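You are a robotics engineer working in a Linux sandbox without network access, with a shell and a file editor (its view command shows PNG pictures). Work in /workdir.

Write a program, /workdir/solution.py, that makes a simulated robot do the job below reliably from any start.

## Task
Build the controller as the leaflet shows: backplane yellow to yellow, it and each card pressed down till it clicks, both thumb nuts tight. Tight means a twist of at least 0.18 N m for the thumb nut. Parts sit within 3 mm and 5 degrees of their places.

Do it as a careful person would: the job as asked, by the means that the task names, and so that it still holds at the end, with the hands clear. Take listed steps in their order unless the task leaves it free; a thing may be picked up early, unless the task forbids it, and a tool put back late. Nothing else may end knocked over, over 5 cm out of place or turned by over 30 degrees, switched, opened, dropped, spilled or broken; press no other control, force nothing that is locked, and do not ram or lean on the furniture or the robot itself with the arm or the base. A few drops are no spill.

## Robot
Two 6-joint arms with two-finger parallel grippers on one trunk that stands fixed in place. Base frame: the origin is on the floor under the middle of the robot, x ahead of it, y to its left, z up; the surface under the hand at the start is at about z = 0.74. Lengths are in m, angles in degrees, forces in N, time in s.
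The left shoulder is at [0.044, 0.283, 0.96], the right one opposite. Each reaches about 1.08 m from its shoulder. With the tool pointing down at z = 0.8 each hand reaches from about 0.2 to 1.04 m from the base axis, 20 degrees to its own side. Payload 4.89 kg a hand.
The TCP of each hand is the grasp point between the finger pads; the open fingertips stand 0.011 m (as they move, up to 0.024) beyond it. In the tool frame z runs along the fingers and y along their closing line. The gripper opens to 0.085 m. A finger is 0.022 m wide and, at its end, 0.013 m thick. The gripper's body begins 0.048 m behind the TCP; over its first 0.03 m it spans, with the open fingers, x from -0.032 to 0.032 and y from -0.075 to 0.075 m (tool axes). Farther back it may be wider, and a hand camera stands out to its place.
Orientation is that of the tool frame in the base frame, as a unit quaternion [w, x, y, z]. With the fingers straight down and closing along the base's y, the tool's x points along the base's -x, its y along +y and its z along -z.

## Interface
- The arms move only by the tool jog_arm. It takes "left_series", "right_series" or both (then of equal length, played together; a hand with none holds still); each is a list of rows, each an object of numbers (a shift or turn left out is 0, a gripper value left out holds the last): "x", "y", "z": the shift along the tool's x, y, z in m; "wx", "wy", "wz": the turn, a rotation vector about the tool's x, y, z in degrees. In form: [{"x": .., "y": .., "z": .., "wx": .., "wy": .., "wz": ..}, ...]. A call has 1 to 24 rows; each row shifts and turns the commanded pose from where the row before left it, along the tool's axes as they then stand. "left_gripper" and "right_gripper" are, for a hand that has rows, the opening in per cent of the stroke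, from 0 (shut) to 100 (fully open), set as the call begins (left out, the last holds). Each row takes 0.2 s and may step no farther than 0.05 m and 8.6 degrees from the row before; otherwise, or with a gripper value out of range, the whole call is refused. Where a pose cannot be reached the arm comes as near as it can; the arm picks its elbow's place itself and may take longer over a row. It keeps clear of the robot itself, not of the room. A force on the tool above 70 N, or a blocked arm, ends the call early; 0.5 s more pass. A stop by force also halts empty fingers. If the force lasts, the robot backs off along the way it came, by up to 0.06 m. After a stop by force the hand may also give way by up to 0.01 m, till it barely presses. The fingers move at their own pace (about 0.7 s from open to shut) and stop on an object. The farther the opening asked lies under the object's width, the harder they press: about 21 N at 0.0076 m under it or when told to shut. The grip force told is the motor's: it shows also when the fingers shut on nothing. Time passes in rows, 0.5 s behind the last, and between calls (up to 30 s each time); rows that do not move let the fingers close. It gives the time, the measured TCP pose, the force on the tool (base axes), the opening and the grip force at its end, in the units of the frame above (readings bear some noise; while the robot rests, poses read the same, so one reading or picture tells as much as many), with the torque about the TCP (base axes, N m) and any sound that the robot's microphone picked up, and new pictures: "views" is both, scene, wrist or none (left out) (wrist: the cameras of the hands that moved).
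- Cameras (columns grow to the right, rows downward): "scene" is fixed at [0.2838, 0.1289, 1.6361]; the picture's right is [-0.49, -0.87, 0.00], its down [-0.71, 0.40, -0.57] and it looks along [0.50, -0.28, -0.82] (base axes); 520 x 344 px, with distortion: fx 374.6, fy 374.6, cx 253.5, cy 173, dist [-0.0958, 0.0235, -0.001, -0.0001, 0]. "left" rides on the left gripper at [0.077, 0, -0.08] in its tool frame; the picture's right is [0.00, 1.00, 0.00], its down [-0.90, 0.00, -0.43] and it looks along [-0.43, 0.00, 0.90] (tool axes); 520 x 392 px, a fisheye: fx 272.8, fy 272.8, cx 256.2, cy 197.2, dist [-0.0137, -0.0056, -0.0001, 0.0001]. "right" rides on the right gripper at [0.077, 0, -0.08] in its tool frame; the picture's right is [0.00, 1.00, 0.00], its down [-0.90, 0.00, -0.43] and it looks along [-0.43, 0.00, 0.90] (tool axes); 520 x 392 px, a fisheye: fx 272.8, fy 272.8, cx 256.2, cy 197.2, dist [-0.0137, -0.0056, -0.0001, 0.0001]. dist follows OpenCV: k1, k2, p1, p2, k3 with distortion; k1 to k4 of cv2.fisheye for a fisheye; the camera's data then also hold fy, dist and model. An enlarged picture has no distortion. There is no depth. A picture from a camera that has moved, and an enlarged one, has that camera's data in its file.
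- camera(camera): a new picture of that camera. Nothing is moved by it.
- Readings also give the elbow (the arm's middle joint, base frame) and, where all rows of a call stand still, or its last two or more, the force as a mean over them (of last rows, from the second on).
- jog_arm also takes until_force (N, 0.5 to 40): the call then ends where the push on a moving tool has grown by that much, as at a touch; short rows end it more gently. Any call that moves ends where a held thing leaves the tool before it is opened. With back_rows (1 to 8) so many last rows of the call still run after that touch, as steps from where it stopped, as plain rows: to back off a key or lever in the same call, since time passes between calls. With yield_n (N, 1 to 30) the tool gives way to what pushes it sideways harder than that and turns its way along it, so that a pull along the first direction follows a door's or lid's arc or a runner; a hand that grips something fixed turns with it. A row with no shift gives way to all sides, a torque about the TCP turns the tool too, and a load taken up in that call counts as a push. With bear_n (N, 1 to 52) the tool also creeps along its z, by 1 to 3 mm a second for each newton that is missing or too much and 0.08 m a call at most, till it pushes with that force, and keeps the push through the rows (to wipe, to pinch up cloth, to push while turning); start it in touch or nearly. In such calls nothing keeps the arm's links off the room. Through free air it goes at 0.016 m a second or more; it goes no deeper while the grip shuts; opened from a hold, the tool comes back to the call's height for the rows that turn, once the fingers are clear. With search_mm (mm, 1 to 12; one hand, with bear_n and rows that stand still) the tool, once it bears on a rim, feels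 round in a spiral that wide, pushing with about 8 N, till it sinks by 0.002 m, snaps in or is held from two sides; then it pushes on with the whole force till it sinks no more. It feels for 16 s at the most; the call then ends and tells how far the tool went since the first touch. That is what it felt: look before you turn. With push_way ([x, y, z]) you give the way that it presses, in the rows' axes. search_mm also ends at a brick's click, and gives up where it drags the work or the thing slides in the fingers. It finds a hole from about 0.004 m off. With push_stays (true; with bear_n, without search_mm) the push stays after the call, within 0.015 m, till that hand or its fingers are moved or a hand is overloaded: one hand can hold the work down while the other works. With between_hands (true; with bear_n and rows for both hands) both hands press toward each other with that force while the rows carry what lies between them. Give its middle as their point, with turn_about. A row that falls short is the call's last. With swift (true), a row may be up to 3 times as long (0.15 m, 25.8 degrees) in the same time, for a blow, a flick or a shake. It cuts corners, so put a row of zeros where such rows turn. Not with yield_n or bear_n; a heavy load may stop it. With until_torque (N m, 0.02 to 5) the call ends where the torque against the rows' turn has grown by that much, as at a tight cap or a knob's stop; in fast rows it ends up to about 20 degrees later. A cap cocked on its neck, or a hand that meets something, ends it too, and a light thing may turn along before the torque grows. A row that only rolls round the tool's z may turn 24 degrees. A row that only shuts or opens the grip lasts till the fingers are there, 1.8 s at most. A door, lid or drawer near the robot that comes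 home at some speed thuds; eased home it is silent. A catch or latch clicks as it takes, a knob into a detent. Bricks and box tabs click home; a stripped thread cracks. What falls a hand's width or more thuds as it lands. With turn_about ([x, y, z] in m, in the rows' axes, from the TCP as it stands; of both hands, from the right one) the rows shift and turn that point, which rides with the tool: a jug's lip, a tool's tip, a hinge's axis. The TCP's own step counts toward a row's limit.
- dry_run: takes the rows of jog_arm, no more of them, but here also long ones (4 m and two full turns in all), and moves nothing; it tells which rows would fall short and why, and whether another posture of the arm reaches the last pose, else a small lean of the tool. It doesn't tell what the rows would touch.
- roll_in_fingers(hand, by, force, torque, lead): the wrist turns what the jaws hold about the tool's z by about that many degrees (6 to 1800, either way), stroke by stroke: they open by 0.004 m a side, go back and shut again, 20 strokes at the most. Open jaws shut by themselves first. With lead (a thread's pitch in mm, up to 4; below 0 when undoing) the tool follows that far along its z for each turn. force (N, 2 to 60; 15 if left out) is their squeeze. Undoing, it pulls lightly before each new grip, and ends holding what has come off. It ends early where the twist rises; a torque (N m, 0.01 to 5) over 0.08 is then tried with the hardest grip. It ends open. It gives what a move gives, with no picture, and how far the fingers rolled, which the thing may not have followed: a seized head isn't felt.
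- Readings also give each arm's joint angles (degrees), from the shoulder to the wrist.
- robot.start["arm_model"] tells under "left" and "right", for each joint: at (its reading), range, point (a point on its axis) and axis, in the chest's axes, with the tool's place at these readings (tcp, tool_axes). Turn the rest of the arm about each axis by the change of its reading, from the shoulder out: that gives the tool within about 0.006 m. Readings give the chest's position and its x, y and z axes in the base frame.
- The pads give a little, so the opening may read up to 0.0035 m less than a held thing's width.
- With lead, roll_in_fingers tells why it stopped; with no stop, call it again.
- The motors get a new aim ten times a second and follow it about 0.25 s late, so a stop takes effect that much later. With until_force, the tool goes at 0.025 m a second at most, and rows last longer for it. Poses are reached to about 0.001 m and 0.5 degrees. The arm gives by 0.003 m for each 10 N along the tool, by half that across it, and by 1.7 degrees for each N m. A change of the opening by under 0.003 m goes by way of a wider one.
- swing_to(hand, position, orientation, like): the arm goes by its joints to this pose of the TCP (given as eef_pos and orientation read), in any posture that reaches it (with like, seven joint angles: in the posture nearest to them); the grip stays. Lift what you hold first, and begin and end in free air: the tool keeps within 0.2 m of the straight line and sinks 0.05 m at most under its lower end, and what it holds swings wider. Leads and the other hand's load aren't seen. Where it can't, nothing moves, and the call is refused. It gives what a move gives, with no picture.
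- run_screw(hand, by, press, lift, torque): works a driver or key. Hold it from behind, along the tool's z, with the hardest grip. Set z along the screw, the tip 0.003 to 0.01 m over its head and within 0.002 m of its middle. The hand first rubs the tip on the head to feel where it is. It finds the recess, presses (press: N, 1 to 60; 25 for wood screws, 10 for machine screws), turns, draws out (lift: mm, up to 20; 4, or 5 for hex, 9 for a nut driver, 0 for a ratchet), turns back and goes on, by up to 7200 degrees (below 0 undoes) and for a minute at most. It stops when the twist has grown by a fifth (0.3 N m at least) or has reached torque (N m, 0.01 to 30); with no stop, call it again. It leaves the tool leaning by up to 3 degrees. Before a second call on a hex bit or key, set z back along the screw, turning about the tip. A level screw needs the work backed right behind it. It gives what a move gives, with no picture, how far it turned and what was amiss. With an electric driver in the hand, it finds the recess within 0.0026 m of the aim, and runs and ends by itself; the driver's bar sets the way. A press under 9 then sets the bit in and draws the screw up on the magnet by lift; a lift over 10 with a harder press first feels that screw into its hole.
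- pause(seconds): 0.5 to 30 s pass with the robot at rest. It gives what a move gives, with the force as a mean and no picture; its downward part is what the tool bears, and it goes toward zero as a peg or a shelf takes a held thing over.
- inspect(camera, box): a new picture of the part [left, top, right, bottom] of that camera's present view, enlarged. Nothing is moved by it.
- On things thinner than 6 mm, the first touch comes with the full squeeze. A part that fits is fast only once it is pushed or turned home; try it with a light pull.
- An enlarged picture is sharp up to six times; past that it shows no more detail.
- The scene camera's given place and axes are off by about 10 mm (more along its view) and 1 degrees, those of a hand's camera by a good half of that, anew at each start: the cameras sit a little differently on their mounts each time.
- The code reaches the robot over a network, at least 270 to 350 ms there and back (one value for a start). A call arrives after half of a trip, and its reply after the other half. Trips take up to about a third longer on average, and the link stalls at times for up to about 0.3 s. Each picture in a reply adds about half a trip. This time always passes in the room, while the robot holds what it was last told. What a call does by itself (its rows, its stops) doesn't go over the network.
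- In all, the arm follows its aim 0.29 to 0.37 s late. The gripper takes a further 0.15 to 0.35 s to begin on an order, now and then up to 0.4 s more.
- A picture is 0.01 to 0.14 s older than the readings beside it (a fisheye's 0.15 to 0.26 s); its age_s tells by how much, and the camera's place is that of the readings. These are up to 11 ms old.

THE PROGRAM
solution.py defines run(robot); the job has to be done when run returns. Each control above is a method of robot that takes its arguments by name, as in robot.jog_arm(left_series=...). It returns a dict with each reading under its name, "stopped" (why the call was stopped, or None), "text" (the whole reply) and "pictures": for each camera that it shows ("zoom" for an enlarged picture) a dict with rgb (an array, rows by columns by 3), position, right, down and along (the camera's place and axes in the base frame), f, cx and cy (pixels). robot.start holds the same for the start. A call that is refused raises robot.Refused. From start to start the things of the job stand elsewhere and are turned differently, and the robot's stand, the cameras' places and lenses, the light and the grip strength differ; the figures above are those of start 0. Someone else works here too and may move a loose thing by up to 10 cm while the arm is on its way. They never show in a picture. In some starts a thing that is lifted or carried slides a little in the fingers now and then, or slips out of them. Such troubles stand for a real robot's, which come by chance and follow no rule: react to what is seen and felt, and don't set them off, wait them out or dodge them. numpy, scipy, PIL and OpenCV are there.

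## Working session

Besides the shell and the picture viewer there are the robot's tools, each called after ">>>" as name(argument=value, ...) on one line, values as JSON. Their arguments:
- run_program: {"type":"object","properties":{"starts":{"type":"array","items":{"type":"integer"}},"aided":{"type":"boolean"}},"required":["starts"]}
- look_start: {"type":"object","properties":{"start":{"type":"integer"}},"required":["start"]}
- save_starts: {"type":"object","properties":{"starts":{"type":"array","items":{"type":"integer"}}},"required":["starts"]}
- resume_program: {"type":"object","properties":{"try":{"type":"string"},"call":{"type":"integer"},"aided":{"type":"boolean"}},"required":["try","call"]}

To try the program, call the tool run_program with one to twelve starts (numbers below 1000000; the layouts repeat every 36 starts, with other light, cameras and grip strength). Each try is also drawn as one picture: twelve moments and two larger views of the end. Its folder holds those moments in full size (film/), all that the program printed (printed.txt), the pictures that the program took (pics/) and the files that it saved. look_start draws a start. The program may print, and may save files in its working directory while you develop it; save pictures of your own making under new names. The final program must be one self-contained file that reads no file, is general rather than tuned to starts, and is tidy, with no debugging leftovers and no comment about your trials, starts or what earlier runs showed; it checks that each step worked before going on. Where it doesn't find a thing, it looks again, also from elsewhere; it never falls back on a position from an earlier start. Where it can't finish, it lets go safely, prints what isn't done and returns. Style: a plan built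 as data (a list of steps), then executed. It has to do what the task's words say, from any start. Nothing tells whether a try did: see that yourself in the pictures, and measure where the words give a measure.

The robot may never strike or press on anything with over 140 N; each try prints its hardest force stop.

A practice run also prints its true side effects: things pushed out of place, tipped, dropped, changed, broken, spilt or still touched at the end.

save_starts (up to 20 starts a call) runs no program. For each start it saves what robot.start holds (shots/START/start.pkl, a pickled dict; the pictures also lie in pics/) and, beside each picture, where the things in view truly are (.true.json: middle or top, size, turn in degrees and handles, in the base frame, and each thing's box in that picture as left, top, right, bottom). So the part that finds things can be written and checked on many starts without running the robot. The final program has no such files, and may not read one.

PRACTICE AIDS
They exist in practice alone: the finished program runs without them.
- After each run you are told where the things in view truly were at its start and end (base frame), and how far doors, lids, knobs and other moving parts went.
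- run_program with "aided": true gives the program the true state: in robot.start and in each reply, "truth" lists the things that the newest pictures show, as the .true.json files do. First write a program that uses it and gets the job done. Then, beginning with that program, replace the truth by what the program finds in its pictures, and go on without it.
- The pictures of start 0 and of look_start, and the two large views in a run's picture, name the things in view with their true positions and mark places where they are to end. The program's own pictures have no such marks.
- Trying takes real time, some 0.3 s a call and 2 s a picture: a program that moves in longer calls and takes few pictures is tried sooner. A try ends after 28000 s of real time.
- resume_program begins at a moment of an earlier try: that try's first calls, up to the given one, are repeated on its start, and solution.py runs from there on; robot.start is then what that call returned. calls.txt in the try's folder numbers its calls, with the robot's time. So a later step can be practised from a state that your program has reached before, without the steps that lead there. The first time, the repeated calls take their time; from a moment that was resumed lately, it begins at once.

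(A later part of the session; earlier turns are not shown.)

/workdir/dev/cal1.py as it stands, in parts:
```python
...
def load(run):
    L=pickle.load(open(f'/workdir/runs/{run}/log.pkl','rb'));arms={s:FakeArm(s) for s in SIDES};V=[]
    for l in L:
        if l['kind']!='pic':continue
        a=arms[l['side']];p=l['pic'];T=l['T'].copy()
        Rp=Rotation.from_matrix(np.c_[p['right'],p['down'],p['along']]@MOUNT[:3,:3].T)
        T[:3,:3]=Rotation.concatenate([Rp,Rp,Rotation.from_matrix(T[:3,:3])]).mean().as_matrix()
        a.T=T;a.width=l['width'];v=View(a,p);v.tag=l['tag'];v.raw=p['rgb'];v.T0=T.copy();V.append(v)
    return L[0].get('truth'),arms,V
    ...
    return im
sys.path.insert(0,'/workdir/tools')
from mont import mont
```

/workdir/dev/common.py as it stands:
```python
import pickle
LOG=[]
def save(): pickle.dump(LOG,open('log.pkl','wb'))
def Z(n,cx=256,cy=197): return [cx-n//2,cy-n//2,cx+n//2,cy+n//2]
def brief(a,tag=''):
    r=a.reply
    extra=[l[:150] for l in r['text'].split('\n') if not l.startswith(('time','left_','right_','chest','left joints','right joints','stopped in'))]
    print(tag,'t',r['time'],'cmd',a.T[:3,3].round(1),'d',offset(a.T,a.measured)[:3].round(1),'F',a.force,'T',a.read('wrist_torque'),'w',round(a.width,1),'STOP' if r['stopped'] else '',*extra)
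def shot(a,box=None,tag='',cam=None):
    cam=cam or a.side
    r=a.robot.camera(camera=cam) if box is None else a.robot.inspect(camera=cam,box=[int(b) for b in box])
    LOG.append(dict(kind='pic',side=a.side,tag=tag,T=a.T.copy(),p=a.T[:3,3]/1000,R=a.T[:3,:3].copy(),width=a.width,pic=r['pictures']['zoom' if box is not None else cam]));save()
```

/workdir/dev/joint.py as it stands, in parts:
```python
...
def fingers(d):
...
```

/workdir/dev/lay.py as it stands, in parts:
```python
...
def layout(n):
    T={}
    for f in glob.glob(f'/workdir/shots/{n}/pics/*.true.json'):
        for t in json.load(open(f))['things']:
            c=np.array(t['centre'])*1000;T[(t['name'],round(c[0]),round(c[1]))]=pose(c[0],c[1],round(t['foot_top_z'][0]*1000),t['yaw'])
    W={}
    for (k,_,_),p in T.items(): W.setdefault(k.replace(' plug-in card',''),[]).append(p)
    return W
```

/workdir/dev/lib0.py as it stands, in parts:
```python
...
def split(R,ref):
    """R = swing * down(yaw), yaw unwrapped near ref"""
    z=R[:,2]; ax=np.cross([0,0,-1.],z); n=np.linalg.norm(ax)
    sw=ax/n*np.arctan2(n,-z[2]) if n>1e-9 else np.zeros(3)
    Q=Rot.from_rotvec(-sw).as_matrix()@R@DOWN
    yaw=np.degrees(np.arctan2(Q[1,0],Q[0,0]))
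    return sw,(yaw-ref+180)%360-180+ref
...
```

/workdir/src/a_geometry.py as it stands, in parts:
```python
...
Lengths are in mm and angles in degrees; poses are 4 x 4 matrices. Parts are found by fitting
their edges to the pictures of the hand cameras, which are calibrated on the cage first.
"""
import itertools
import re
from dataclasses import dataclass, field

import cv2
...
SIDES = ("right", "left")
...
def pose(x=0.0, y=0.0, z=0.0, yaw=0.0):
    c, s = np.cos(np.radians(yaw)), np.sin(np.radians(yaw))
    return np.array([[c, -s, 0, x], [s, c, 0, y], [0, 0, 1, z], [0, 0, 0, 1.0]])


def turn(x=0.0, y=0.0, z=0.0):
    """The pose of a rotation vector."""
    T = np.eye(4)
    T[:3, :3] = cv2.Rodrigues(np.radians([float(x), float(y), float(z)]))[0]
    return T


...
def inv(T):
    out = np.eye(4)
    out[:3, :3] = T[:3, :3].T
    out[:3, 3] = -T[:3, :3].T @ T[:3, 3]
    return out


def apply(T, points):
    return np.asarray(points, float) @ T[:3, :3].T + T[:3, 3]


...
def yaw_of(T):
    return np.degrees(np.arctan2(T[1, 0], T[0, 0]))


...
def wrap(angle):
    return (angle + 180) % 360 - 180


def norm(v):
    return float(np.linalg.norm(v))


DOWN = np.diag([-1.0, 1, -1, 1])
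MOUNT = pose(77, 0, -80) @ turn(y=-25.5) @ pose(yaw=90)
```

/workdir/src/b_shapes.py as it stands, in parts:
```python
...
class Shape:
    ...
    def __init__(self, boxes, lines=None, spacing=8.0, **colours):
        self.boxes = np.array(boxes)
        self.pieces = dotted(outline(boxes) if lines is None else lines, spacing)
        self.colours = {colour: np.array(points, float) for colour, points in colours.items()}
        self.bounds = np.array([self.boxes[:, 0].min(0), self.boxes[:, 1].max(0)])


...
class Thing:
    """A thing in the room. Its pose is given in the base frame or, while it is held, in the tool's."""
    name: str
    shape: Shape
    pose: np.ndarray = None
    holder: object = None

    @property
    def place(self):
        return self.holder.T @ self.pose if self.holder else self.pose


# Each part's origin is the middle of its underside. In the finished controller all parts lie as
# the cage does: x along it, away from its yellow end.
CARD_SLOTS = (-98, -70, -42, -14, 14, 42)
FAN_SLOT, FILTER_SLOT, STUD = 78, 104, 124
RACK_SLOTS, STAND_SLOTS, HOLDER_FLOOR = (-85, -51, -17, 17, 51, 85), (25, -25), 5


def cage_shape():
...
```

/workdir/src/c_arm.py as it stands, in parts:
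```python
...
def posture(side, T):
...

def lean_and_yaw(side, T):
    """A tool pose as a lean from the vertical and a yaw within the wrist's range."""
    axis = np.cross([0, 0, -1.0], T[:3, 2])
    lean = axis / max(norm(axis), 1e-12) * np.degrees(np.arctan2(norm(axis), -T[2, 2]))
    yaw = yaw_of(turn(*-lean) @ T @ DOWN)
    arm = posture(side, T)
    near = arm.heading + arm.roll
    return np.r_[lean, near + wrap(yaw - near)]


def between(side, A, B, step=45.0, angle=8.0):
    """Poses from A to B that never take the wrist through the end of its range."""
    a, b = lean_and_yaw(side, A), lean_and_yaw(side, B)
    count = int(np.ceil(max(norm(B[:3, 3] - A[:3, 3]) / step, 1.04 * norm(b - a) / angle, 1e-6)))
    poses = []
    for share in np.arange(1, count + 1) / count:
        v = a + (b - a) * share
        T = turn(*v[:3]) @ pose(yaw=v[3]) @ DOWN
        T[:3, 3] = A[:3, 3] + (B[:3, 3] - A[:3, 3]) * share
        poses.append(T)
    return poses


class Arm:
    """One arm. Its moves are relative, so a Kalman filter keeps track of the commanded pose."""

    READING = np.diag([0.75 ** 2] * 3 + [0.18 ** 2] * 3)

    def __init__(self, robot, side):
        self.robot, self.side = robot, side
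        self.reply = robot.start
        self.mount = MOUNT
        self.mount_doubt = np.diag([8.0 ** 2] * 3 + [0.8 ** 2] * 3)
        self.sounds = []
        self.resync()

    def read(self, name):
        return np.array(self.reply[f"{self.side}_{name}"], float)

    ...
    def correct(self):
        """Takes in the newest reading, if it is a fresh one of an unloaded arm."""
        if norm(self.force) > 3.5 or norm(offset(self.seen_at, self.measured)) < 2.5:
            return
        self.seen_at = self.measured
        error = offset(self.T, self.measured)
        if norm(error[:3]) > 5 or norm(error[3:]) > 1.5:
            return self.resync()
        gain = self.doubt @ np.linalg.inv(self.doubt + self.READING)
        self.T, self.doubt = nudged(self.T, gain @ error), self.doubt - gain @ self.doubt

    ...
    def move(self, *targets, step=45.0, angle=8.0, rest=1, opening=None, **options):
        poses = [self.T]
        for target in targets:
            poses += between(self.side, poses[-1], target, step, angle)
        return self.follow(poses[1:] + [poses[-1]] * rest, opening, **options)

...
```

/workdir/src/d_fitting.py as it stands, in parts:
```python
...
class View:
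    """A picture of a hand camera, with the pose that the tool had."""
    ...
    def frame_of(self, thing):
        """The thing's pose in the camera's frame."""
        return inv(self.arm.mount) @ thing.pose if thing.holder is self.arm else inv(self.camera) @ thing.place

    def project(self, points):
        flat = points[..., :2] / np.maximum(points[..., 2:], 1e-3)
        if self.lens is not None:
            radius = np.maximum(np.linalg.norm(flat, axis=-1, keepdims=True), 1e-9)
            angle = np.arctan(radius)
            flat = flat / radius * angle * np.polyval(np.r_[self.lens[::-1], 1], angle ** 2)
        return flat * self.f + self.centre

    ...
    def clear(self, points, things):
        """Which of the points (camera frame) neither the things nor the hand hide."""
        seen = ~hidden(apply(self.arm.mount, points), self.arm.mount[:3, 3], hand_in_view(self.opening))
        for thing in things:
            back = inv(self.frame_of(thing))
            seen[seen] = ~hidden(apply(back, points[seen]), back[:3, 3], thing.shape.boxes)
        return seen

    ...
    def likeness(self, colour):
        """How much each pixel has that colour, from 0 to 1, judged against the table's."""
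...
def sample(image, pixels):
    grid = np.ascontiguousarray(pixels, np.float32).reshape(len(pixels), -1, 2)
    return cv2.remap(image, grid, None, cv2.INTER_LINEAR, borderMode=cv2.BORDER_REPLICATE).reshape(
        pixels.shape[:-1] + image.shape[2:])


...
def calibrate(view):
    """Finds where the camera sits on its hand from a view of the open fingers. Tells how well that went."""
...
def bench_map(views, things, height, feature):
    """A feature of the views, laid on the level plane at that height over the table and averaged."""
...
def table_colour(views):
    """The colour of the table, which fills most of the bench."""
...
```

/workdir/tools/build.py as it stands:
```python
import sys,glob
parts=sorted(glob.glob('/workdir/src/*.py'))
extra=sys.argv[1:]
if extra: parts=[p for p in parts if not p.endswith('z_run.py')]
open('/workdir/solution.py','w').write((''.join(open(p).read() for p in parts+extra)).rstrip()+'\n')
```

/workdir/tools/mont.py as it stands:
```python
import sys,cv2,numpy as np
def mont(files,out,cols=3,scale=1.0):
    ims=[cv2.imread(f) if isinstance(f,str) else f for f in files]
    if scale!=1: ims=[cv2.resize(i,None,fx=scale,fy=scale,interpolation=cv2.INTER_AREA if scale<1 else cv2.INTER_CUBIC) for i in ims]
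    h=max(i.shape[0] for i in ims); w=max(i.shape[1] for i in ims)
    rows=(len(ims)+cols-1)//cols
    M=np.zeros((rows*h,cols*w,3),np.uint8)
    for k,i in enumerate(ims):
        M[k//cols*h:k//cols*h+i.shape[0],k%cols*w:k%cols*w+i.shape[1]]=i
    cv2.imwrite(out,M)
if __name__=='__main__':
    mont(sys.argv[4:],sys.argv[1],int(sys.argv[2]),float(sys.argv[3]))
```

```bash
cd /workdir && python3 - <<'E'
import re
p='src/a_geometry.py';s=open(p).read()
s=s.replace("which are calibrated on the cage first.","which are first calibrated on the fingers.")
s=s.replace("import itertools\nimport re\nfrom dataclasses import dataclass, field\n","import copy\nimport itertools\nimport re\nfrom dataclasses import dataclass\n")
s=s.rstrip()+"\n"
open(p,'w').write(s)
p='src/c_arm.py';s=open(p).read()
old=s[s.index("def lean_and_yaw"):s.index("class Arm:")]
new='''def lean_and_yaw(side, T):
    """A tool pose as a yaw within the wrist's range, and a lean from the vertical that turns with it."""
    axis = np.cross([0, 0, -1.0], T[:3, 2])
    lean = axis / max(norm(axis), 1e-12) * np.degrees(np.arctan2(norm(axis), -T[2, 2]))
    yaw = yaw_of(turn(*-lean) @ T @ DOWN)
    arm = posture(side, T)
    near = arm.heading + arm.roll
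    return np.r_[apply(pose(yaw=-yaw), lean), near + wrap(yaw - near)]


def between(side, A, B, step=45.0, angle=8.0):
    """Poses from A to B that never take the wrist through the end of its range."""
    a, b = lean_and_yaw(side, A), lean_and_yaw(side, B)
    count = int(np.ceil(max(norm(B[:3, 3] - A[:3, 3]) / step, 1.04 * norm(b - a) / angle, 1e-6)))
    poses = []
    for share in np.arange(1, count + 1) / count:
        v = a + (b - a) * share
        poses.append(pose(*A[:3, 3] + (B[:3, 3] - A[:3, 3]) * share, v[3]) @ turn(*v[:3]) @ DOWN)
    return poses


'''
s=s.replace(old,new)
s=s.replace("READING = np.diag([0.75 ** 2] * 3 + [0.18 ** 2] * 3)","READING = np.diag([1.0] * 3 + [0.18 ** 2] * 3)")
s=s.replace('''        self.mount = MOUNT
        self.mount_doubt = np.diag([8.0 ** 2] * 3 + [0.8 ** 2] * 3)
''','''        self.mount, self.table_colour = MOUNT, None
''')
s=s.replace("if norm(error[:3]) > 5 or","if norm(error[:3]) > 7 or")
s="\n\n"+s.strip()+"\n"
open(p,'w').write(s)
for f in ('b_shapes','d_fitting','e_planning'):
    p=f'src/{f}.py';s=open(p).read();open(p,'w').write("\n\n"+s.strip()+"\n")
E
cat > dev/e5.py <<'E'


def run(robot):
    LOG.append(dict(kind='truth',truth=truth_of(robot)))
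    A={s:Arm(robot,s) for s in SIDES};R,L=A['right'],A['left']
    park={'left':pose(520,480,1050)@DOWN,'right':pose(520,-480,1050)@DOWN}
    L.move(park['left'],rest=2);shot(L,Z(340),'fing')
    for y in (-260,-520):
        R.move(pose(760,y,1050)@DOWN,rest=2);shot(R,None,'survey')
    R.move(park['right'],rest=2);shot(R,Z(340),'fing')
    for y in (260,0):
        L.move(pose(760,y,1050)@DOWN,rest=2);shot(L,None,'survey')
def truth_of(robot):
    out={}
    t=robot.start['truth']; t=t['things'] if isinstance(t,dict) else t
    for k in t: out.setdefault(k['name'],[]).append(k)
    return out
E
python3 tools/build.py dev/common.py dev/e5.py && python3 -c "exec(open('solution.py').read())" && python3 -c "print([108+k for k in (2,3,4,8,9,10,18,20,21,23,28,30)])"
```

```text
[110, 111, 112, 116, 117, 118, 126, 128, 129, 131, 136, 138]
```

>>> run_program(starts=[110,111,112,116,117,118,126,128,129,131,136,138], aided=true)

```text
start 110: the program ran to its end; ended at 18 s after 12 calls; force stops 0; side effects: none; picture: runs/021_start110/film.png
truly, at the start (base frame, m): card cage middle [0.923, -0.123, 0.799], turned 163.0 degrees; fan cassette middle [0.96, -0.355, 0.792], turned -90.0 degrees; air filter middle [0.96, -0.305, 0.792], turned -90.0 degrees; retaining bar middle [0.729, -0.056, 0.745], turned 91.0 degrees; backplane middle [0.85, -0.498, 0.746], turned -86.0 degrees; red plug-in card middle [0.84, 0.179, 0.788], turned -90.0 degrees; blue plug-in card middle [0.84, 0.284, 0.788], turned -90.0 degrees; white plug-in card middle [0.84, 0.114, 0.788], turned -90.0 degrees; green plug-in card middle [0.84, 0.25, 0.788], turned -90.0 degrees; green plug-in card middle [0.84, 0.148, 0.788], turned -90.0 degrees; yellow plug-in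 card middle [0.84, 0.214, 0.788], turned -90.0 degrees; thumb nut middle [0.944, 0.054, 0.747], turned -31.0 degrees; thumb nut middle [0.753, 0.265, 0.747], turned 88.0 degrees
truly, at the end (base frame, m): card cage middle [0.923, -0.123, 0.799], turned 163.0 degrees; fan cassette middle [0.96, -0.355, 0.792], turned -90.0 degrees; air filter middle [0.96, -0.305, 0.792], turned -90.0 degrees; retaining bar middle [0.729, -0.056, 0.745], turned 91.0 degrees; backplane middle [0.85, -0.498, 0.746], turned -86.0 degrees; red plug-in card middle [0.84, 0.179, 0.788], turned -90.0 degrees; blue plug-in card middle [0.84, 0.284, 0.788], turned -90.0 degrees; white plug-in card middle [0.84, 0.114, 0.788], turned -90.0 degrees; green plug-in card middle [0.84, 0.25, 0.788], turned -90.0 degrees; green plug-in card middle [0.84, 0.148, 0.788], turned -90.0 degrees; yellow plug-in card middle [0.84, 0.214, 0.788], turned -90.0 degrees; thumb nut middle [0.944, 0.054, 0.747], turned -31.0 degrees; thumb nut middle [0.753, 0.265, 0.747], turned 88.0 degrees

start 111: the program ran to its end; ended at 19 s after 12 calls; force stops 0; side effects: none; picture: runs/021_start111/film.png
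truly, at the start (base frame, m): card cage middle [0.894, -0.214, 0.799], turned -93.0 degrees; fan cassette middle [0.91, -0.505, 0.792], turned -90.0 degrees; air filter middle [0.91, -0.455, 0.792], turned -90.0 degrees; retaining bar middle [0.741, -0.222, 0.745], turned 107.0 degrees; backplane middle [0.758, -0.489, 0.746], turned -81.0 degrees; red plug-in card middle [0.79, 0.029, 0.788], turned -90.0 degrees; blue plug-in card middle [0.79, 0.134, 0.788], turned -90.0 degrees; white plug-in card middle [0.79, -0.036, 0.788], turned -90.0 degrees; green plug-in card middle [0.79, 0.1, 0.788], turned -90.0 degrees; green plug-in card middle [0.79, -0.002, 0.788], turned -90.0 degrees; yellow plug-in card middle [0.79, 0.064, 0.788], turned -90.0 degrees; thumb nut middle [0.905, 0.122, 0.747], turned -175.0 degrees; thumb nut middle [0.933, 0.196, 0.747], turned -121.0 degrees
truly, at the end (base frame, m): card cage middle [0.894, -0.214, 0.799], turned -93.0 degrees; fan cassette middle [0.91, -0.505, 0.792], turned -90.0 degrees; air filter middle [0.91, -0.455, 0.792], turned -90.0 degrees; retaining bar middle [0.741, -0.222, 0.745], turned 107.0 degrees; backplane middle [0.758, -0.489, 0.746], turned -81.0 degrees; red plug-in card middle [0.79, 0.029, 0.788], turned -90.0 degrees; blue plug-in card middle [0.79, 0.134, 0.788], turned -90.0 degrees; white plug-in card middle [0.79, -0.036, 0.788], turned -90.0 degrees; green plug-in card middle [0.79, 0.1, 0.788], turned -90.0 degrees; green plug-in card middle [0.79, -0.002, 0.788], turned -90.0 degrees; yellow plug-in card middle [0.79, 0.064, 0.788], turned -90.0 degrees; thumb nut middle [0.905, 0.122, 0.747], turned -175.0 degrees; thumb nut middle [0.933, 0.196, 0.747], turned -121.0 degrees

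start 112: the program ran to its end; ended at 20 s after 12 calls; force stops 0; side effects: none; picture: runs/021_start112/film.png
truly, at the start (base frame, m): card cage middle [0.698, -0.233, 0.799], turned 98.0 degrees; fan cassette middle [0.86, -0.455, 0.792], turned -90.0 degrees; air filter middle [0.86, -0.405, 0.792], turned -90.0 degrees; retaining bar middle [0.86, -0.141, 0.745], turned -114.0 degrees; backplane middle [0.683, -0.544, 0.746], turned -31.0 degrees; red plug-in card middle [0.74, 0.079, 0.788], turned -90.0 degrees; blue plug-in card middle [0.74, 0.184, 0.788], turned -90.0 degrees; white plug-in card middle [0.74, 0.014, 0.788], turned -90.0 degrees; green plug-in card middle [0.74, 0.15, 0.788], turned -90.0 degrees; green plug-in card middle [0.74, 0.048, 0.788], turned -90.0 degrees; yellow plug-in card middle [0.74, 0.114, 0.788], turned -90.0 degrees; thumb nut middle [1.009, -0.069, 0.747], turned -154.0 degrees; thumb nut middle [1.006, -0.242, 0.747], turned 142.0 degrees
truly, at the end (base frame, m): card cage middle [0.698, -0.233, 0.799], turned 98.0 degrees; fan cassette middle [0.86, -0.455, 0.792], turned -90.0 degrees; air filter middle [0.86, -0.405, 0.792], turned -90.0 degrees; retaining bar middle [0.86, -0.141, 0.745], turned -114.0 degrees; backplane middle [0.683, -0.544, 0.746], turned -31.0 degrees; red plug-in card middle [0.74, 0.079, 0.788], turned -90.0 degrees; blue plug-in card middle [0.74, 0.184, 0.788], turned -90.0 degrees; white plug-in card middle [0.74, 0.014, 0.788], turned -90.0 degrees; green plug-in card middle [0.74, 0.15, 0.788], turned -90.0 degrees; green plug-in card middle [0.74, 0.048, 0.788], turned -90.0 degrees; yellow plug-in card middle [0.74, 0.114, 0.788], turned -90.0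 degrees; thumb nut middle [1.009, -0.069, 0.747], turned -154.0 degrees; thumb nut middle [1.006, -0.242, 0.747], turned 142.0 degrees

start 116: the program ran to its end; ended at 18 s after 12 calls; force stops 0; side effects: none; picture: runs/021_start116/film.png
truly, at the start (base frame, m): card cage middle [0.906, -0.193, 0.799], turned -176.0 degrees; fan cassette middle [0.91, -0.455, 0.792], turned -90.0 degrees; air filter middle [0.91, -0.405, 0.792], turned -90.0 degrees; retaining bar middle [0.692, -0.21, 0.745], turned -101.0 degrees; backplane middle [0.735, -0.441, 0.746], turned -158.0 degrees; red plug-in card middle [0.79, 0.079, 0.788], turned -90.0 degrees; blue plug-in card middle [0.79, 0.184, 0.788], turned -90.0 degrees; white plug-in card middle [0.79, 0.014, 0.788], turned -90.0 degrees; green plug-in card middle [0.79, 0.15, 0.788], turned -90.0 degrees; green plug-in card middle [0.79, 0.048, 0.788], turned -90.0 degrees; yellow plug-in card middle [0.79, 0.114, 0.788], turned -90.0 degrees; thumb nut middle [0.683, 0.166, 0.747], turned -151.0 degrees; thumb nut middle [0.903, 0.257, 0.747], turned -73.0 degrees
truly, at the end (base frame, m): card cage middle [0.906, -0.193, 0.799], turned -176.0 degrees; fan cassette middle [0.91, -0.455, 0.792], turned -90.0 degrees; air filter middle [0.91, -0.405, 0.792], turned -90.0 degrees; retaining bar middle [0.692, -0.21, 0.745], turned -101.0 degrees; backplane middle [0.735, -0.441, 0.746], turned -158.0 degrees; red plug-in card middle [0.79, 0.079, 0.788], turned -90.0 degrees; blue plug-in card middle [0.79, 0.184, 0.788], turned -90.0 degrees; white plug-in card middle [0.79, 0.014, 0.788], turned -90.0 degrees; green plug-in card middle [0.79, 0.15, 0.788], turned -90.0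 degrees; green plug-in card middle [0.79, 0.048, 0.788], turned -90.0 degrees; yellow plug-in card middle [0.79, 0.114, 0.788], turned -90.0 degrees; thumb nut middle [0.683, 0.166, 0.747], turned -151.0 degrees; thumb nut middle [0.903, 0.257, 0.747], turned -73.0 degrees

start 117: the program ran to its end; ended at 19 s after 12 calls; force stops 0; side effects: none; picture: runs/021_start117/film.png
truly, at the start (base frame, m): card cage middle [0.822, -0.288, 0.799], turned -84.0 degrees; fan cassette middle [0.96, -0.555, 0.792], turned -90.0 degrees; air filter middle [0.96, -0.505, 0.792], turned -90.0 degrees; retaining bar middle [0.966, -0.218, 0.745], turned -75.0 degrees; backplane middle [0.824, -0.678, 0.746], turned -14.0 degrees; red plug-in card middle [0.84, -0.021, 0.788], turned -90.0 degrees; blue plug-in card middle [0.84, 0.084, 0.788], turned -90.0 degrees; white plug-in card middle [0.84, -0.086, 0.788], turned -90.0 degrees; green plug-in card middle [0.84, 0.05, 0.788], turned -90.0 degrees; green plug-in card middle [0.84, -0.052, 0.788], turned -90.0 degrees; yellow plug-in card middle [0.84, 0.014, 0.788], turned -90.0 degrees; thumb nut middle [0.734, 0.04, 0.747], turned -47.0 degrees; thumb nut middle [0.836, 0.16, 0.747], turned 114.0 degrees
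truly, at the end (base frame, m): card cage middle [0.822, -0.288, 0.799], turned -84.0 degrees; fan cassette middle [0.96, -0.555, 0.792], turned -90.0 degrees; air filter middle [0.96, -0.505, 0.792], turned -90.0 degrees; retaining bar middle [0.966, -0.218, 0.745], turned -75.0 degrees; backplane middle [0.824, -0.678, 0.746], turned -14.0 degrees; red plug-in card middle [0.84, -0.021, 0.788], turned -90.0 degrees; blue plug-in card middle [0.84, 0.084, 0.788], turned -90.0 degrees; white plug-in card middle [0.84, -0.086, 0.788], turned -90.0 degrees; green plug-in card middle [0.84, 0.05, 0.788], turned -90.0 degrees; green plug-in card middle [0.84, -0.052, 0.788], turned -90.0 degrees; yellow plug-in card middle [0.84, 0.014, 0.788], turned -90.0 degrees; thumb nut middle [0.734, 0.04, 0.747], turned -47.0 degrees; thumb nut middle [0.836, 0.16, 0.747], turned 114.0 degrees

start 118: the program ran to its end; ended at 19 s after 12 calls; force stops 0; side effects: none; picture: runs/021_start118/film.png
truly, at the start (base frame, m): card cage middle [0.842, -0.106, 0.799], turned -90.0 degrees; fan cassette middle [0.96, -0.405, 0.792], turned -90.0 degrees; air filter middle [0.96, -0.355, 0.792], turned -90.0 degrees; retaining bar middle [1.028, -0.2, 0.745], turned -68.0 degrees; backplane middle [0.849, -0.522, 0.746], turned 9.0 degrees; red plug-in card middle [0.84, 0.129, 0.788], turned -90.0 degrees; blue plug-in card middle [0.84, 0.234, 0.788], turned -90.0 degrees; white plug-in card middle [0.84, 0.064, 0.788], turned -90.0 degrees; green plug-in card middle [0.84, 0.2, 0.788], turned -90.0 degrees; green plug-in card middle [0.84, 0.098, 0.788], turned -90.0 degrees; yellow plug-in card middle [0.84, 0.164, 0.788], turned -90.0 degrees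; thumb nut middle [0.966, 0.165, 0.747], turned -54.0 degrees; thumb nut middle [0.733, 0.171, 0.747], turned -70.0 degrees
truly, at the end (base frame, m): card cage middle [0.842, -0.106, 0.799], turned -90.0 degrees; fan cassette middle [0.96, -0.405, 0.792], turned -90.0 degrees; air filter middle [0.96, -0.355, 0.792], turned -90.0 degrees; retaining bar middle [1.028, -0.2, 0.745], turned -68.0 degrees; backplane middle [0.849, -0.522, 0.746], turned 9.0 degrees; red plug-in card middle [0.84, 0.129, 0.788], turned -90.0 degrees; blue plug-in card middle [0.84, 0.234, 0.788], turned -90.0 degrees; white plug-in card middle [0.84, 0.064, 0.788], turned -90.0 degrees; green plug-in card middle [0.84, 0.2, 0.788], turned -90.0 degrees; green plug-in card middle [0.84, 0.098, 0.788], turned -90.0 degrees; yellow plug-in card middle [0.84, 0.164, 0.788], turned -90.0 degrees; thumb nut middle [0.966, 0.165, 0.747], turned -54.0 degrees; thumb nut middle [0.733, 0.171, 0.747], turned -70.0 degrees

start 126: the program ran to its end; ended at 19 s after 12 calls; force stops 0; side effects: none; picture: runs/021_start126/film.png
truly, at the start (base frame, m): card cage middle [0.769, -0.129, 0.799], turned 87.0 degrees; fan cassette middle [0.91, -0.355, 0.792], turned -90.0 degrees; air filter middle [0.91, -0.305, 0.792], turned -90.0 degrees; retaining bar middle [0.915, 0.068, 0.745], turned 88.0 degrees; backplane middle [0.802, -0.49, 0.746], turned 179.0 degrees; red plug-in card middle [0.79, 0.179, 0.788], turned -90.0 degrees; blue plug-in card middle [0.79, 0.284, 0.788], turned -90.0 degrees; white plug-in card middle [0.79, 0.114, 0.788], turned -90.0 degrees; green plug-in card middle [0.79, 0.25, 0.788], turned -90.0 degrees; green plug-in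 card middle [0.79, 0.148, 0.788], turned -90.0 degrees; yellow plug-in card middle [0.79, 0.214, 0.788], turned -90.0 degrees; thumb nut middle [1.044, 0.209, 0.747], turned -26.0 degrees; thumb nut middle [0.841, 0.365, 0.747], turned -169.0 degrees
truly, at the end (base frame, m): card cage middle [0.769, -0.129, 0.799], turned 87.0 degrees; fan cassette middle [0.91, -0.355, 0.792], turned -90.0 degrees; air filter middle [0.91, -0.305, 0.792], turned -90.0 degrees; retaining bar middle [0.915, 0.068, 0.745], turned 88.0 degrees; backplane middle [0.802, -0.49, 0.746], turned 179.0 degrees; red plug-in card middle [0.79, 0.179, 0.788], turned -90.0 degrees; blue plug-in card middle [0.79, 0.284, 0.788], turned -90.0 degrees; white plug-in card middle [0.79, 0.114, 0.788], turned -90.0 degrees; green plug-in card middle [0.79, 0.25, 0.788], turned -90.0 degrees; green plug-in card middle [0.79, 0.148, 0.788], turned -90.0 degrees; yellow plug-in card middle [0.79, 0.214, 0.788], turned -90.0 degrees; thumb nut middle [1.044, 0.209, 0.747], turned -26.0 degrees; thumb nut middle [0.841, 0.365, 0.747], turned -169.0 degrees; leaflet middle [1.108, -0.051, 0.873], turned -86.0 degrees

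start 128: the program ran to its end; ended at 19 s after 12 calls; force stops 0; side effects: none; picture: runs/021_start128/film.png
truly, at the start (base frame, m): card cage middle [0.841, -0.151, 0.799], turned -90.0 degrees; fan cassette middle [0.96, -0.455, 0.792], turned -90.0 degrees; air filter middle [0.96, -0.405, 0.792], turned -90.0 degrees; retaining bar middle [1.005, -0.098, 0.745], turned -72.0 degrees; backplane middle [0.771, -0.474, 0.746], turned 97.0 degrees; red plug-in card middle [0.84, 0.079, 0.788], turned -90.0 degrees; blue plug-in card middle [0.84, 0.184, 0.788], turned -90.0 degrees; white plug-in card middle [0.84, 0.014, 0.788], turned -90.0 degrees; green plug-in card middle [0.84, 0.15, 0.788], turned -90.0 degrees; green plug-in card middle [0.84, 0.048, 0.788], turned -90.0 degrees; yellow plug-in card middle [0.84, 0.114, 0.788], turned -90.0 degrees; thumb nut middle [0.743, -0.025, 0.747], turned 54.0 degrees; thumb nut middle [0.748, -0.167, 0.747], turned 85.0 degrees
truly, at the end (base frame, m): card cage middle [0.841, -0.151, 0.799], turned -90.0 degrees; fan cassette middle [0.96, -0.455, 0.792], turned -90.0 degrees; air filter middle [0.96, -0.405, 0.792], turned -90.0 degrees; retaining bar middle [1.005, -0.098, 0.745], turned -72.0 degrees; backplane middle [0.771, -0.474, 0.746], turned 97.0 degrees; red plug-in card middle [0.84, 0.079, 0.788], turned -90.0 degrees; blue plug-in card middle [0.84, 0.184, 0.788], turned -90.0 degrees; white plug-in card middle [0.84, 0.014, 0.788], turned -90.0 degrees; green plug-in card middle [0.84, 0.15, 0.788], turned -90.0 degrees; green plug-in card middle [0.84, 0.048, 0.788], turned -90.0 degrees; yellow plug-in card middle [0.84, 0.114, 0.788], turned -90.0 degrees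; thumb nut middle [0.743, -0.025, 0.747], turned 54.0 degrees; thumb nut middle [0.748, -0.167, 0.747], turned 85.0 degrees

start 129: the program ran to its end; ended at 20 s after 12 calls; force stops 0; side effects: none; picture: runs/021_start129/film.png
truly, at the start (base frame, m): card cage middle [0.792, -0.243, 0.799], turned -82.0 degrees; fan cassette middle [0.91, -0.505, 0.792], turned -90.0 degrees; air filter middle [0.91, -0.455, 0.792], turned -90.0 degrees; retaining bar middle [0.895, -0.213, 0.745], turned -90.0 degrees; backplane middle [0.823, -0.63, 0.746], turned 32.0 degrees; red plug-in card middle [0.79, 0.029, 0.788], turned -90.0 degrees; blue plug-in card middle [0.79, 0.134, 0.788], turned -90.0 degrees; white plug-in card middle [0.79, -0.036, 0.788], turned -90.0 degrees; green plug-in card middle [0.79, 0.1, 0.788], turned -90.0 degrees; green plug-in card middle [0.79, -0.002, 0.788], turned -90.0 degrees; yellow plug-in card middle [0.79, 0.064, 0.788], turned -90.0 degrees; thumb nut middle [0.966, -0.084, 0.747], turned -46.0 degrees; thumb nut middle [0.952, 0.034, 0.747], turned 163.0 degrees
truly, at the end (base frame, m): card cage middle [0.792, -0.243, 0.799], turned -82.0 degrees; fan cassette middle [0.91, -0.505, 0.792], turned -90.0 degrees; air filter middle [0.91, -0.455, 0.792], turned -90.0 degrees; retaining bar middle [0.895, -0.213, 0.745], turned -90.0 degrees; backplane middle [0.823, -0.63, 0.746], turned 32.0 degrees; red plug-in card middle [0.79, 0.029, 0.788], turned -90.0 degrees; blue plug-in card middle [0.79, 0.134, 0.788], turned -90.0 degrees; white plug-in card middle [0.79, -0.036, 0.788], turned -90.0 degrees; green plug-in card middle [0.79, 0.1, 0.788], turned -90.0 degrees; green plug-in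 card middle [0.79, -0.002, 0.788], turned -90.0 degrees; yellow plug-in card middle [0.79, 0.064, 0.788], turned -90.0 degrees; thumb nut middle [0.966, -0.084, 0.747], turned -46.0 degrees; thumb nut middle [0.952, 0.034, 0.747], turned 163.0 degrees

start 131: the program ran to its end; ended at 19 s after 12 calls; force stops 0; side effects: none; picture: runs/021_start131/film.png
truly, at the start (base frame, m): card cage middle [0.802, -0.073, 0.799], turned -87.0 degrees; fan cassette middle [0.91, -0.355, 0.792], turned -90.0 degrees; air filter middle [0.91, -0.305, 0.792], turned -90.0 degrees; retaining bar middle [0.91, -0.142, 0.745], turned -86.0 degrees; backplane middle [0.726, -0.434, 0.746], turned -76.0 degrees; red plug-in card middle [0.79, 0.179, 0.788], turned -90.0 degrees; blue plug-in card middle [0.79, 0.284, 0.788], turned -90.0 degrees; white plug-in card middle [0.79, 0.114, 0.788], turned -90.0 degrees; green plug-in card middle [0.79, 0.25, 0.788], turned -90.0 degrees; green plug-in card middle [0.79, 0.148, 0.788], turned -90.0 degrees; yellow plug-in card middle [0.79, 0.214, 0.788], turned -90.0 degrees; thumb nut middle [1.01, 0.007, 0.747], turned -101.0 degrees; thumb nut middle [0.92, 0.146, 0.747], turned -141.0 degrees
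truly, at the end (base frame, m): card cage middle [0.802, -0.073, 0.799], turned -87.0 degrees; fan cassette middle [0.91, -0.355, 0.792], turned -90.0 degrees; air filter middle [0.91, -0.305, 0.792], turned -90.0 degrees; retaining bar middle [0.91, -0.142, 0.745], turned -86.0 degrees; backplane middle [0.726, -0.434, 0.746], turned -76.0 degrees; red plug-in card middle [0.79, 0.179, 0.788], turned -90.0 degrees; blue plug-in card middle [0.79, 0.284, 0.788], turned -90.0 degrees; white plug-in card middle [0.79, 0.114, 0.788], turned -90.0 degrees; green plug-in card middle [0.79, 0.25, 0.788], turned -90.0 degrees; green plug-in card middle [0.79, 0.148, 0.788], turned -90.0 degrees; yellow plug-in card middle [0.79, 0.214, 0.788], turned -90.0 degrees; thumb nut middle [1.01, 0.007, 0.747], turned -101.0 degrees; thumb nut middle [0.92, 0.146, 0.747], turned -141.0 degrees

start 136: the program ran to its end; ended at 18 s after 12 calls; force stops 0; side effects: none; picture: runs/021_start136/film.png
truly, at the start (base frame, m): card cage middle [0.743, -0.115, 0.799], turned -96.0 degrees; fan cassette middle [0.86, -0.405, 0.792], turned -90.0 degrees; air filter middle [0.86, -0.355, 0.792], turned -90.0 degrees; retaining bar middle [0.655, -0.415, 0.745], turned 83.0 degrees; backplane middle [0.89, -0.529, 0.746], turned -152.0 degrees; red plug-in card middle [0.74, 0.129, 0.788], turned -90.0 degrees; blue plug-in card middle [0.74, 0.234, 0.788], turned -90.0 degrees; white plug-in card middle [0.74, 0.064, 0.788], turned -90.0 degrees; green plug-in card middle [0.74, 0.2, 0.788], turned -90.0 degrees; green plug-in card middle [0.74, 0.098, 0.788], turned -90.0 degrees; yellow plug-in card middle [0.74, 0.164, 0.788], turned -90.0 degrees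; thumb nut middle [0.87, -0.26, 0.747], turned -78.0 degrees; thumb nut middle [0.615, -0.021, 0.747], turned 143.0 degrees
truly, at the end (base frame, m): card cage middle [0.743, -0.115, 0.799], turned -96.0 degrees; fan cassette middle [0.86, -0.405, 0.792], turned -90.0 degrees; air filter middle [0.86, -0.355, 0.792], turned -90.0 degrees; retaining bar middle [0.655, -0.415, 0.745], turned 83.0 degrees; backplane middle [0.89, -0.529, 0.746], turned -152.0 degrees; red plug-in card middle [0.74, 0.129, 0.788], turned -90.0 degrees; blue plug-in card middle [0.74, 0.234, 0.788], turned -90.0 degrees; white plug-in card middle [0.74, 0.064, 0.788], turned -90.0 degrees; green plug-in card middle [0.74, 0.2, 0.788], turned -90.0 degrees; green plug-in card middle [0.74, 0.098, 0.788], turned -90.0 degrees; yellow plug-in card middle [0.74, 0.164, 0.788], turned -90.0 degrees; thumb nut middle [0.87, -0.26, 0.747], turned -78.0 degrees; thumb nut middle [0.615, -0.021, 0.747], turned 143.0 degrees

start 138: the program ran to its end; ended at 19 s after 12 calls; force stops 0; side effects: none; picture: runs/021_start138/film.png
truly, at the start (base frame, m): card cage middle [0.888, -0.207, 0.799], turned -99.0 degrees; fan cassette middle [0.96, -0.505, 0.792], turned -90.0 degrees; air filter middle [0.96, -0.455, 0.792], turned -90.0 degrees; retaining bar middle [1.051, -0.219, 0.745], turned 97.0 degrees; backplane middle [0.804, -0.495, 0.746], turned -89.0 degrees; red plug-in card middle [0.84, 0.029, 0.788], turned -90.0 degrees; blue plug-in card middle [0.84, 0.134, 0.788], turned -90.0 degrees; white plug-in card middle [0.84, -0.036, 0.788], turned -90.0 degrees; green plug-in card middle [0.84, 0.1, 0.788], turned -90.0 degrees; green plug-in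 card middle [0.84, -0.002, 0.788], turned -90.0 degrees; yellow plug-in card middle [0.84, 0.064, 0.788], turned -90.0 degrees; thumb nut middle [1.053, 0.053, 0.747], turned 26.0 degrees; thumb nut middle [0.759, -0.171, 0.747], turned 112.0 degrees
truly, at the end (base frame, m): card cage middle [0.888, -0.207, 0.799], turned -99.0 degrees; fan cassette middle [0.96, -0.505, 0.792], turned -90.0 degrees; air filter middle [0.96, -0.455, 0.792], turned -90.0 degrees; retaining bar middle [1.051, -0.219, 0.745], turned 97.0 degrees; backplane middle [0.804, -0.495, 0.746], turned -89.0 degrees; red plug-in card middle [0.84, 0.029, 0.788], turned -90.0 degrees; blue plug-in card middle [0.84, 0.134, 0.788], turned -90.0 degrees; white plug-in card middle [0.84, -0.036, 0.788], turned -90.0 degrees; green plug-in card middle [0.84, 0.1, 0.788], turned -90.0 degrees; green plug-in card middle [0.84, -0.002, 0.788], turned -90.0 degrees; yellow plug-in card middle [0.84, 0.064, 0.788], turned -90.0 degrees; thumb nut middle [1.053, 0.053, 0.747], turned 26.0 degrees; thumb nut middle [0.759, -0.171, 0.747], turned 112.0 degrees
```

```bash
cd /workdir && python3 - <<'E'
p='src/b_shapes.py';s=open(p).read()
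s=s.replace('''        self.bounds = np.array([self.boxes[:, 0].min(0), self.boxes[:, 1].max(0)])
''','''
    @property
    def bounds(self):
        return np.array([self.boxes[:, 0].min(0), self.boxes[:, 1].max(0)])

    def holding(self, part, slot, *colours):
        """This shape with a part that stands in one of its slots."""
        both, shift = copy.copy(self), [slot, 0, HOLDER_FLOOR]
        both.boxes, both.pieces = np.r_[self.boxes, part.boxes + shift], np.r_[self.pieces, part.pieces + shift]
        both.colours = self.colours | {colour: part.colours[colour] + shift for colour in colours}
        return both
''')
s=s.replace('''    """A thing in the room. Its pose is given in the base frame or, while it is held, in the tool's."""
    name: str
    shape: Shape
    pose: np.ndarray = None
    holder: object = None

    @property
    def place(self):
        return self.holder.T @ self.pose if self.holder else self.pose
''','''    """A thing in the room. Its pose is given in the frame of the arm or thing that holds it, else in the base's."""
    name: str
    shape: Shape
    pose: np.ndarray = None
    holder: object = None

    @property
    def place(self):
        return self.holder.place @ self.pose if self.holder else self.pose

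    def hand_to(self, holder):
        self.pose, self.holder = inv(holder.place) @ self.place if holder else self.place, holder
''')
open(p,'w').write(s)
p='src/c_arm.py';s=open(p).read()
s=s.replace('''    @property
    def measured(self):''','''    @property
    def place(self):
        return self.T

    @property
    def measured(self):''')
open(p,'w').write(s)
E
cat > dev/off.py <<'E'
"""offline helpers: exec this"""
import pickle,sys,glob,json,time
for f in sorted(glob.glob('/workdir/src/[a-y]*.py')): exec(compile(open(f).read(),f,'exec'))
np.set_printoptions(suppress=True,precision=2,linewidth=170)
sys.path.insert(0,'/workdir/tools')
from mont import mont
class FakeArm:
    def __init__(s,side): s.side=side;s.mount=MOUNT.copy();s.T=pose(520,480 if side=='left' else -480,1050)@DOWN;s.width=85
    place=property(lambda s:s.T)
def load(run):
    L=pickle.load(open(f'/workdir/runs/{run}/log.pkl','rb'));arms={s:FakeArm(s) for s in SIDES};V=[]
    for l in L:
        if l['kind']!='pic':continue
        a=arms[l['side']];p=l['pic'];a.T=l['T'].copy();a.width=l['width'];v=View(a,p);v.tag=l['tag'];v.raw=p['rgb'];V.append(v)
    return arms,V
def layout(n):
    T={}
    for f in glob.glob(f'/workdir/shots/{n%36}/pics/*.true.json'):
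        for t in json.load(open(f))['things']:
            c=np.array(t['centre'])*1000;T[(t['name'],round(c[0]),round(c[1]))]=pose(c[0],c[1],round(t['foot_top_z'][0]*1000),t['yaw'])
    W={}
    for (k,_,_),p in T.items(): W.setdefault(k.replace(' plug-in card',''),[]).append(p)
    return W
def draw(view,shown,things,scale=1,gamma=1):
    im=cv2.resize(view.raw[:,:,::-1],None,fx=scale,fy=scale,interpolation=cv2.INTER_CUBIC).copy()
    if gamma!=1: im=(255*(im/255.)**gamma).astype('uint8')
    for t in shown:
        P=apply(view.frame_of(t),t.shape.pieces);P=(P[:,:1]+(P[:,1:]-P[:,:1])*np.linspace(0,1,3)[:,None]).reshape(-1,3)
        P=P[view.clear(P,things)]
        for u in (view.project(P)+.5)*scale-.5:
            if 0<=u[0]<im.shape[1]-1 and 0<=u[1]<im.shape[0]-1: im[int(u[1]+.5),int(u[0]+.5)]=(255,0,255)
    return im
E
cat > /tmp/t1.py <<'E'
exec(open('/workdir/dev/off.py').read())
ims=[];maps=[]
for run in sorted(glob.glob('/workdir/runs/021_*')):
    run=run.split('/')[-1];arms,V=load(run)
    sh=[round(calibrate(v),2) for v in V if v.tag=='fing']
    S=[v for v in V if v.tag=='survey']
    for a in arms.values(): a.table_colour=table_colour([v for v in S if v.arm is a])
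    print(run,sh,[a.table_colour for a in arms.values()])
    pickle.dump({s:(a.mount,a.table_colour) for s,a in arms.items()},open(f'/workdir/runs/{run}/cal.pkl','wb'))
    rgb=np.dstack([bench_map(S,[],0,lambda v,p:sample(v.rgb/v.arm.table_colour,p)[...,k]) for k in (2,1,0)])
    bare=bench_map(S,[],0,lambda v,p:sample(v.likeness('bare'),p))
    im=np.clip(rgb*130,0,255).astype('uint8')[::-1,::-1].copy();cv2.putText(im,run[-3:],(4,16),0,.5,(0,255,255))
    ims.append(im);maps.append(cv2.cvtColor((bare*255).astype('uint8')[::-1,::-1],cv2.COLOR_GRAY2BGR))
mont(ims,'/workdir/v/a.png',3,1);mont(maps,'/workdir/v/b.png',3,1)
E
time python3 /tmp/t1.py
```

```text
021_start110 [0.94, 0.98] [array([123.78, 133.41, 111.34], dtype=float32), array([131.82, 135.36, 108.68], dtype=float32)]
021_start111 [1.0, 0.95] [array([137.05, 144.69, 123.53], dtype=float32), array([131.73, 138.53, 118.7 ], dtype=float32)]
021_start112 [1.0, 0.97] [array([151.87, 171.52, 156.5 ], dtype=float32), array([157.63, 173.34, 155.19], dtype=float32)]
021_start116 [0.96, 1.0] [array([168.92, 180.48, 153.47], dtype=float32), array([136.1 , 148.36, 128.84], dtype=float32)]
021_start117 [0.95, 0.97] [array([154.28, 153.5 , 125.54], dtype=float32), array([145.65, 151.68, 131.42], dtype=float32)]
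021_start118 [0.96, 0.97] [array([161.97, 170.48, 141.65], dtype=float32), array([166.81, 180.1 , 154.47], dtype=float32)]
021_start126 [0.95, 0.97] [array([151.85, 166.25, 148.95], dtype=float32), array([135.96, 156.65, 141.51], dtype=float32)]
021_start128 [1.0, 0.94] [array([176.94, 191.92, 164.29], dtype=float32), array([174.14, 183.37, 157.98], dtype=float32)]
021_start129 [0.92, 0.98] [array([156.81, 165.9 , 148.86], dtype=float32), array([133.78, 141.45, 124.29], dtype=float32)]
021_start131 [0.98, 0.93] [array([180.57, 194.16, 170.6 ], dtype=float32), array([179.34, 182.09, 156.08], dtype=float32)]
021_start136 [0.94, 0.94] [array([151.89, 153.89, 127.3 ], dtype=float32), array([158.82, 157.05, 126.99], dtype=float32)]
021_start138 [1.0, 0.95] [array([165.56, 171.42, 143.03], dtype=float32), array([162.55, 169.74, 142.79], dtype=float32)]
real	0m12.619s
user	0m12.743s
sys	0m0.318s
```

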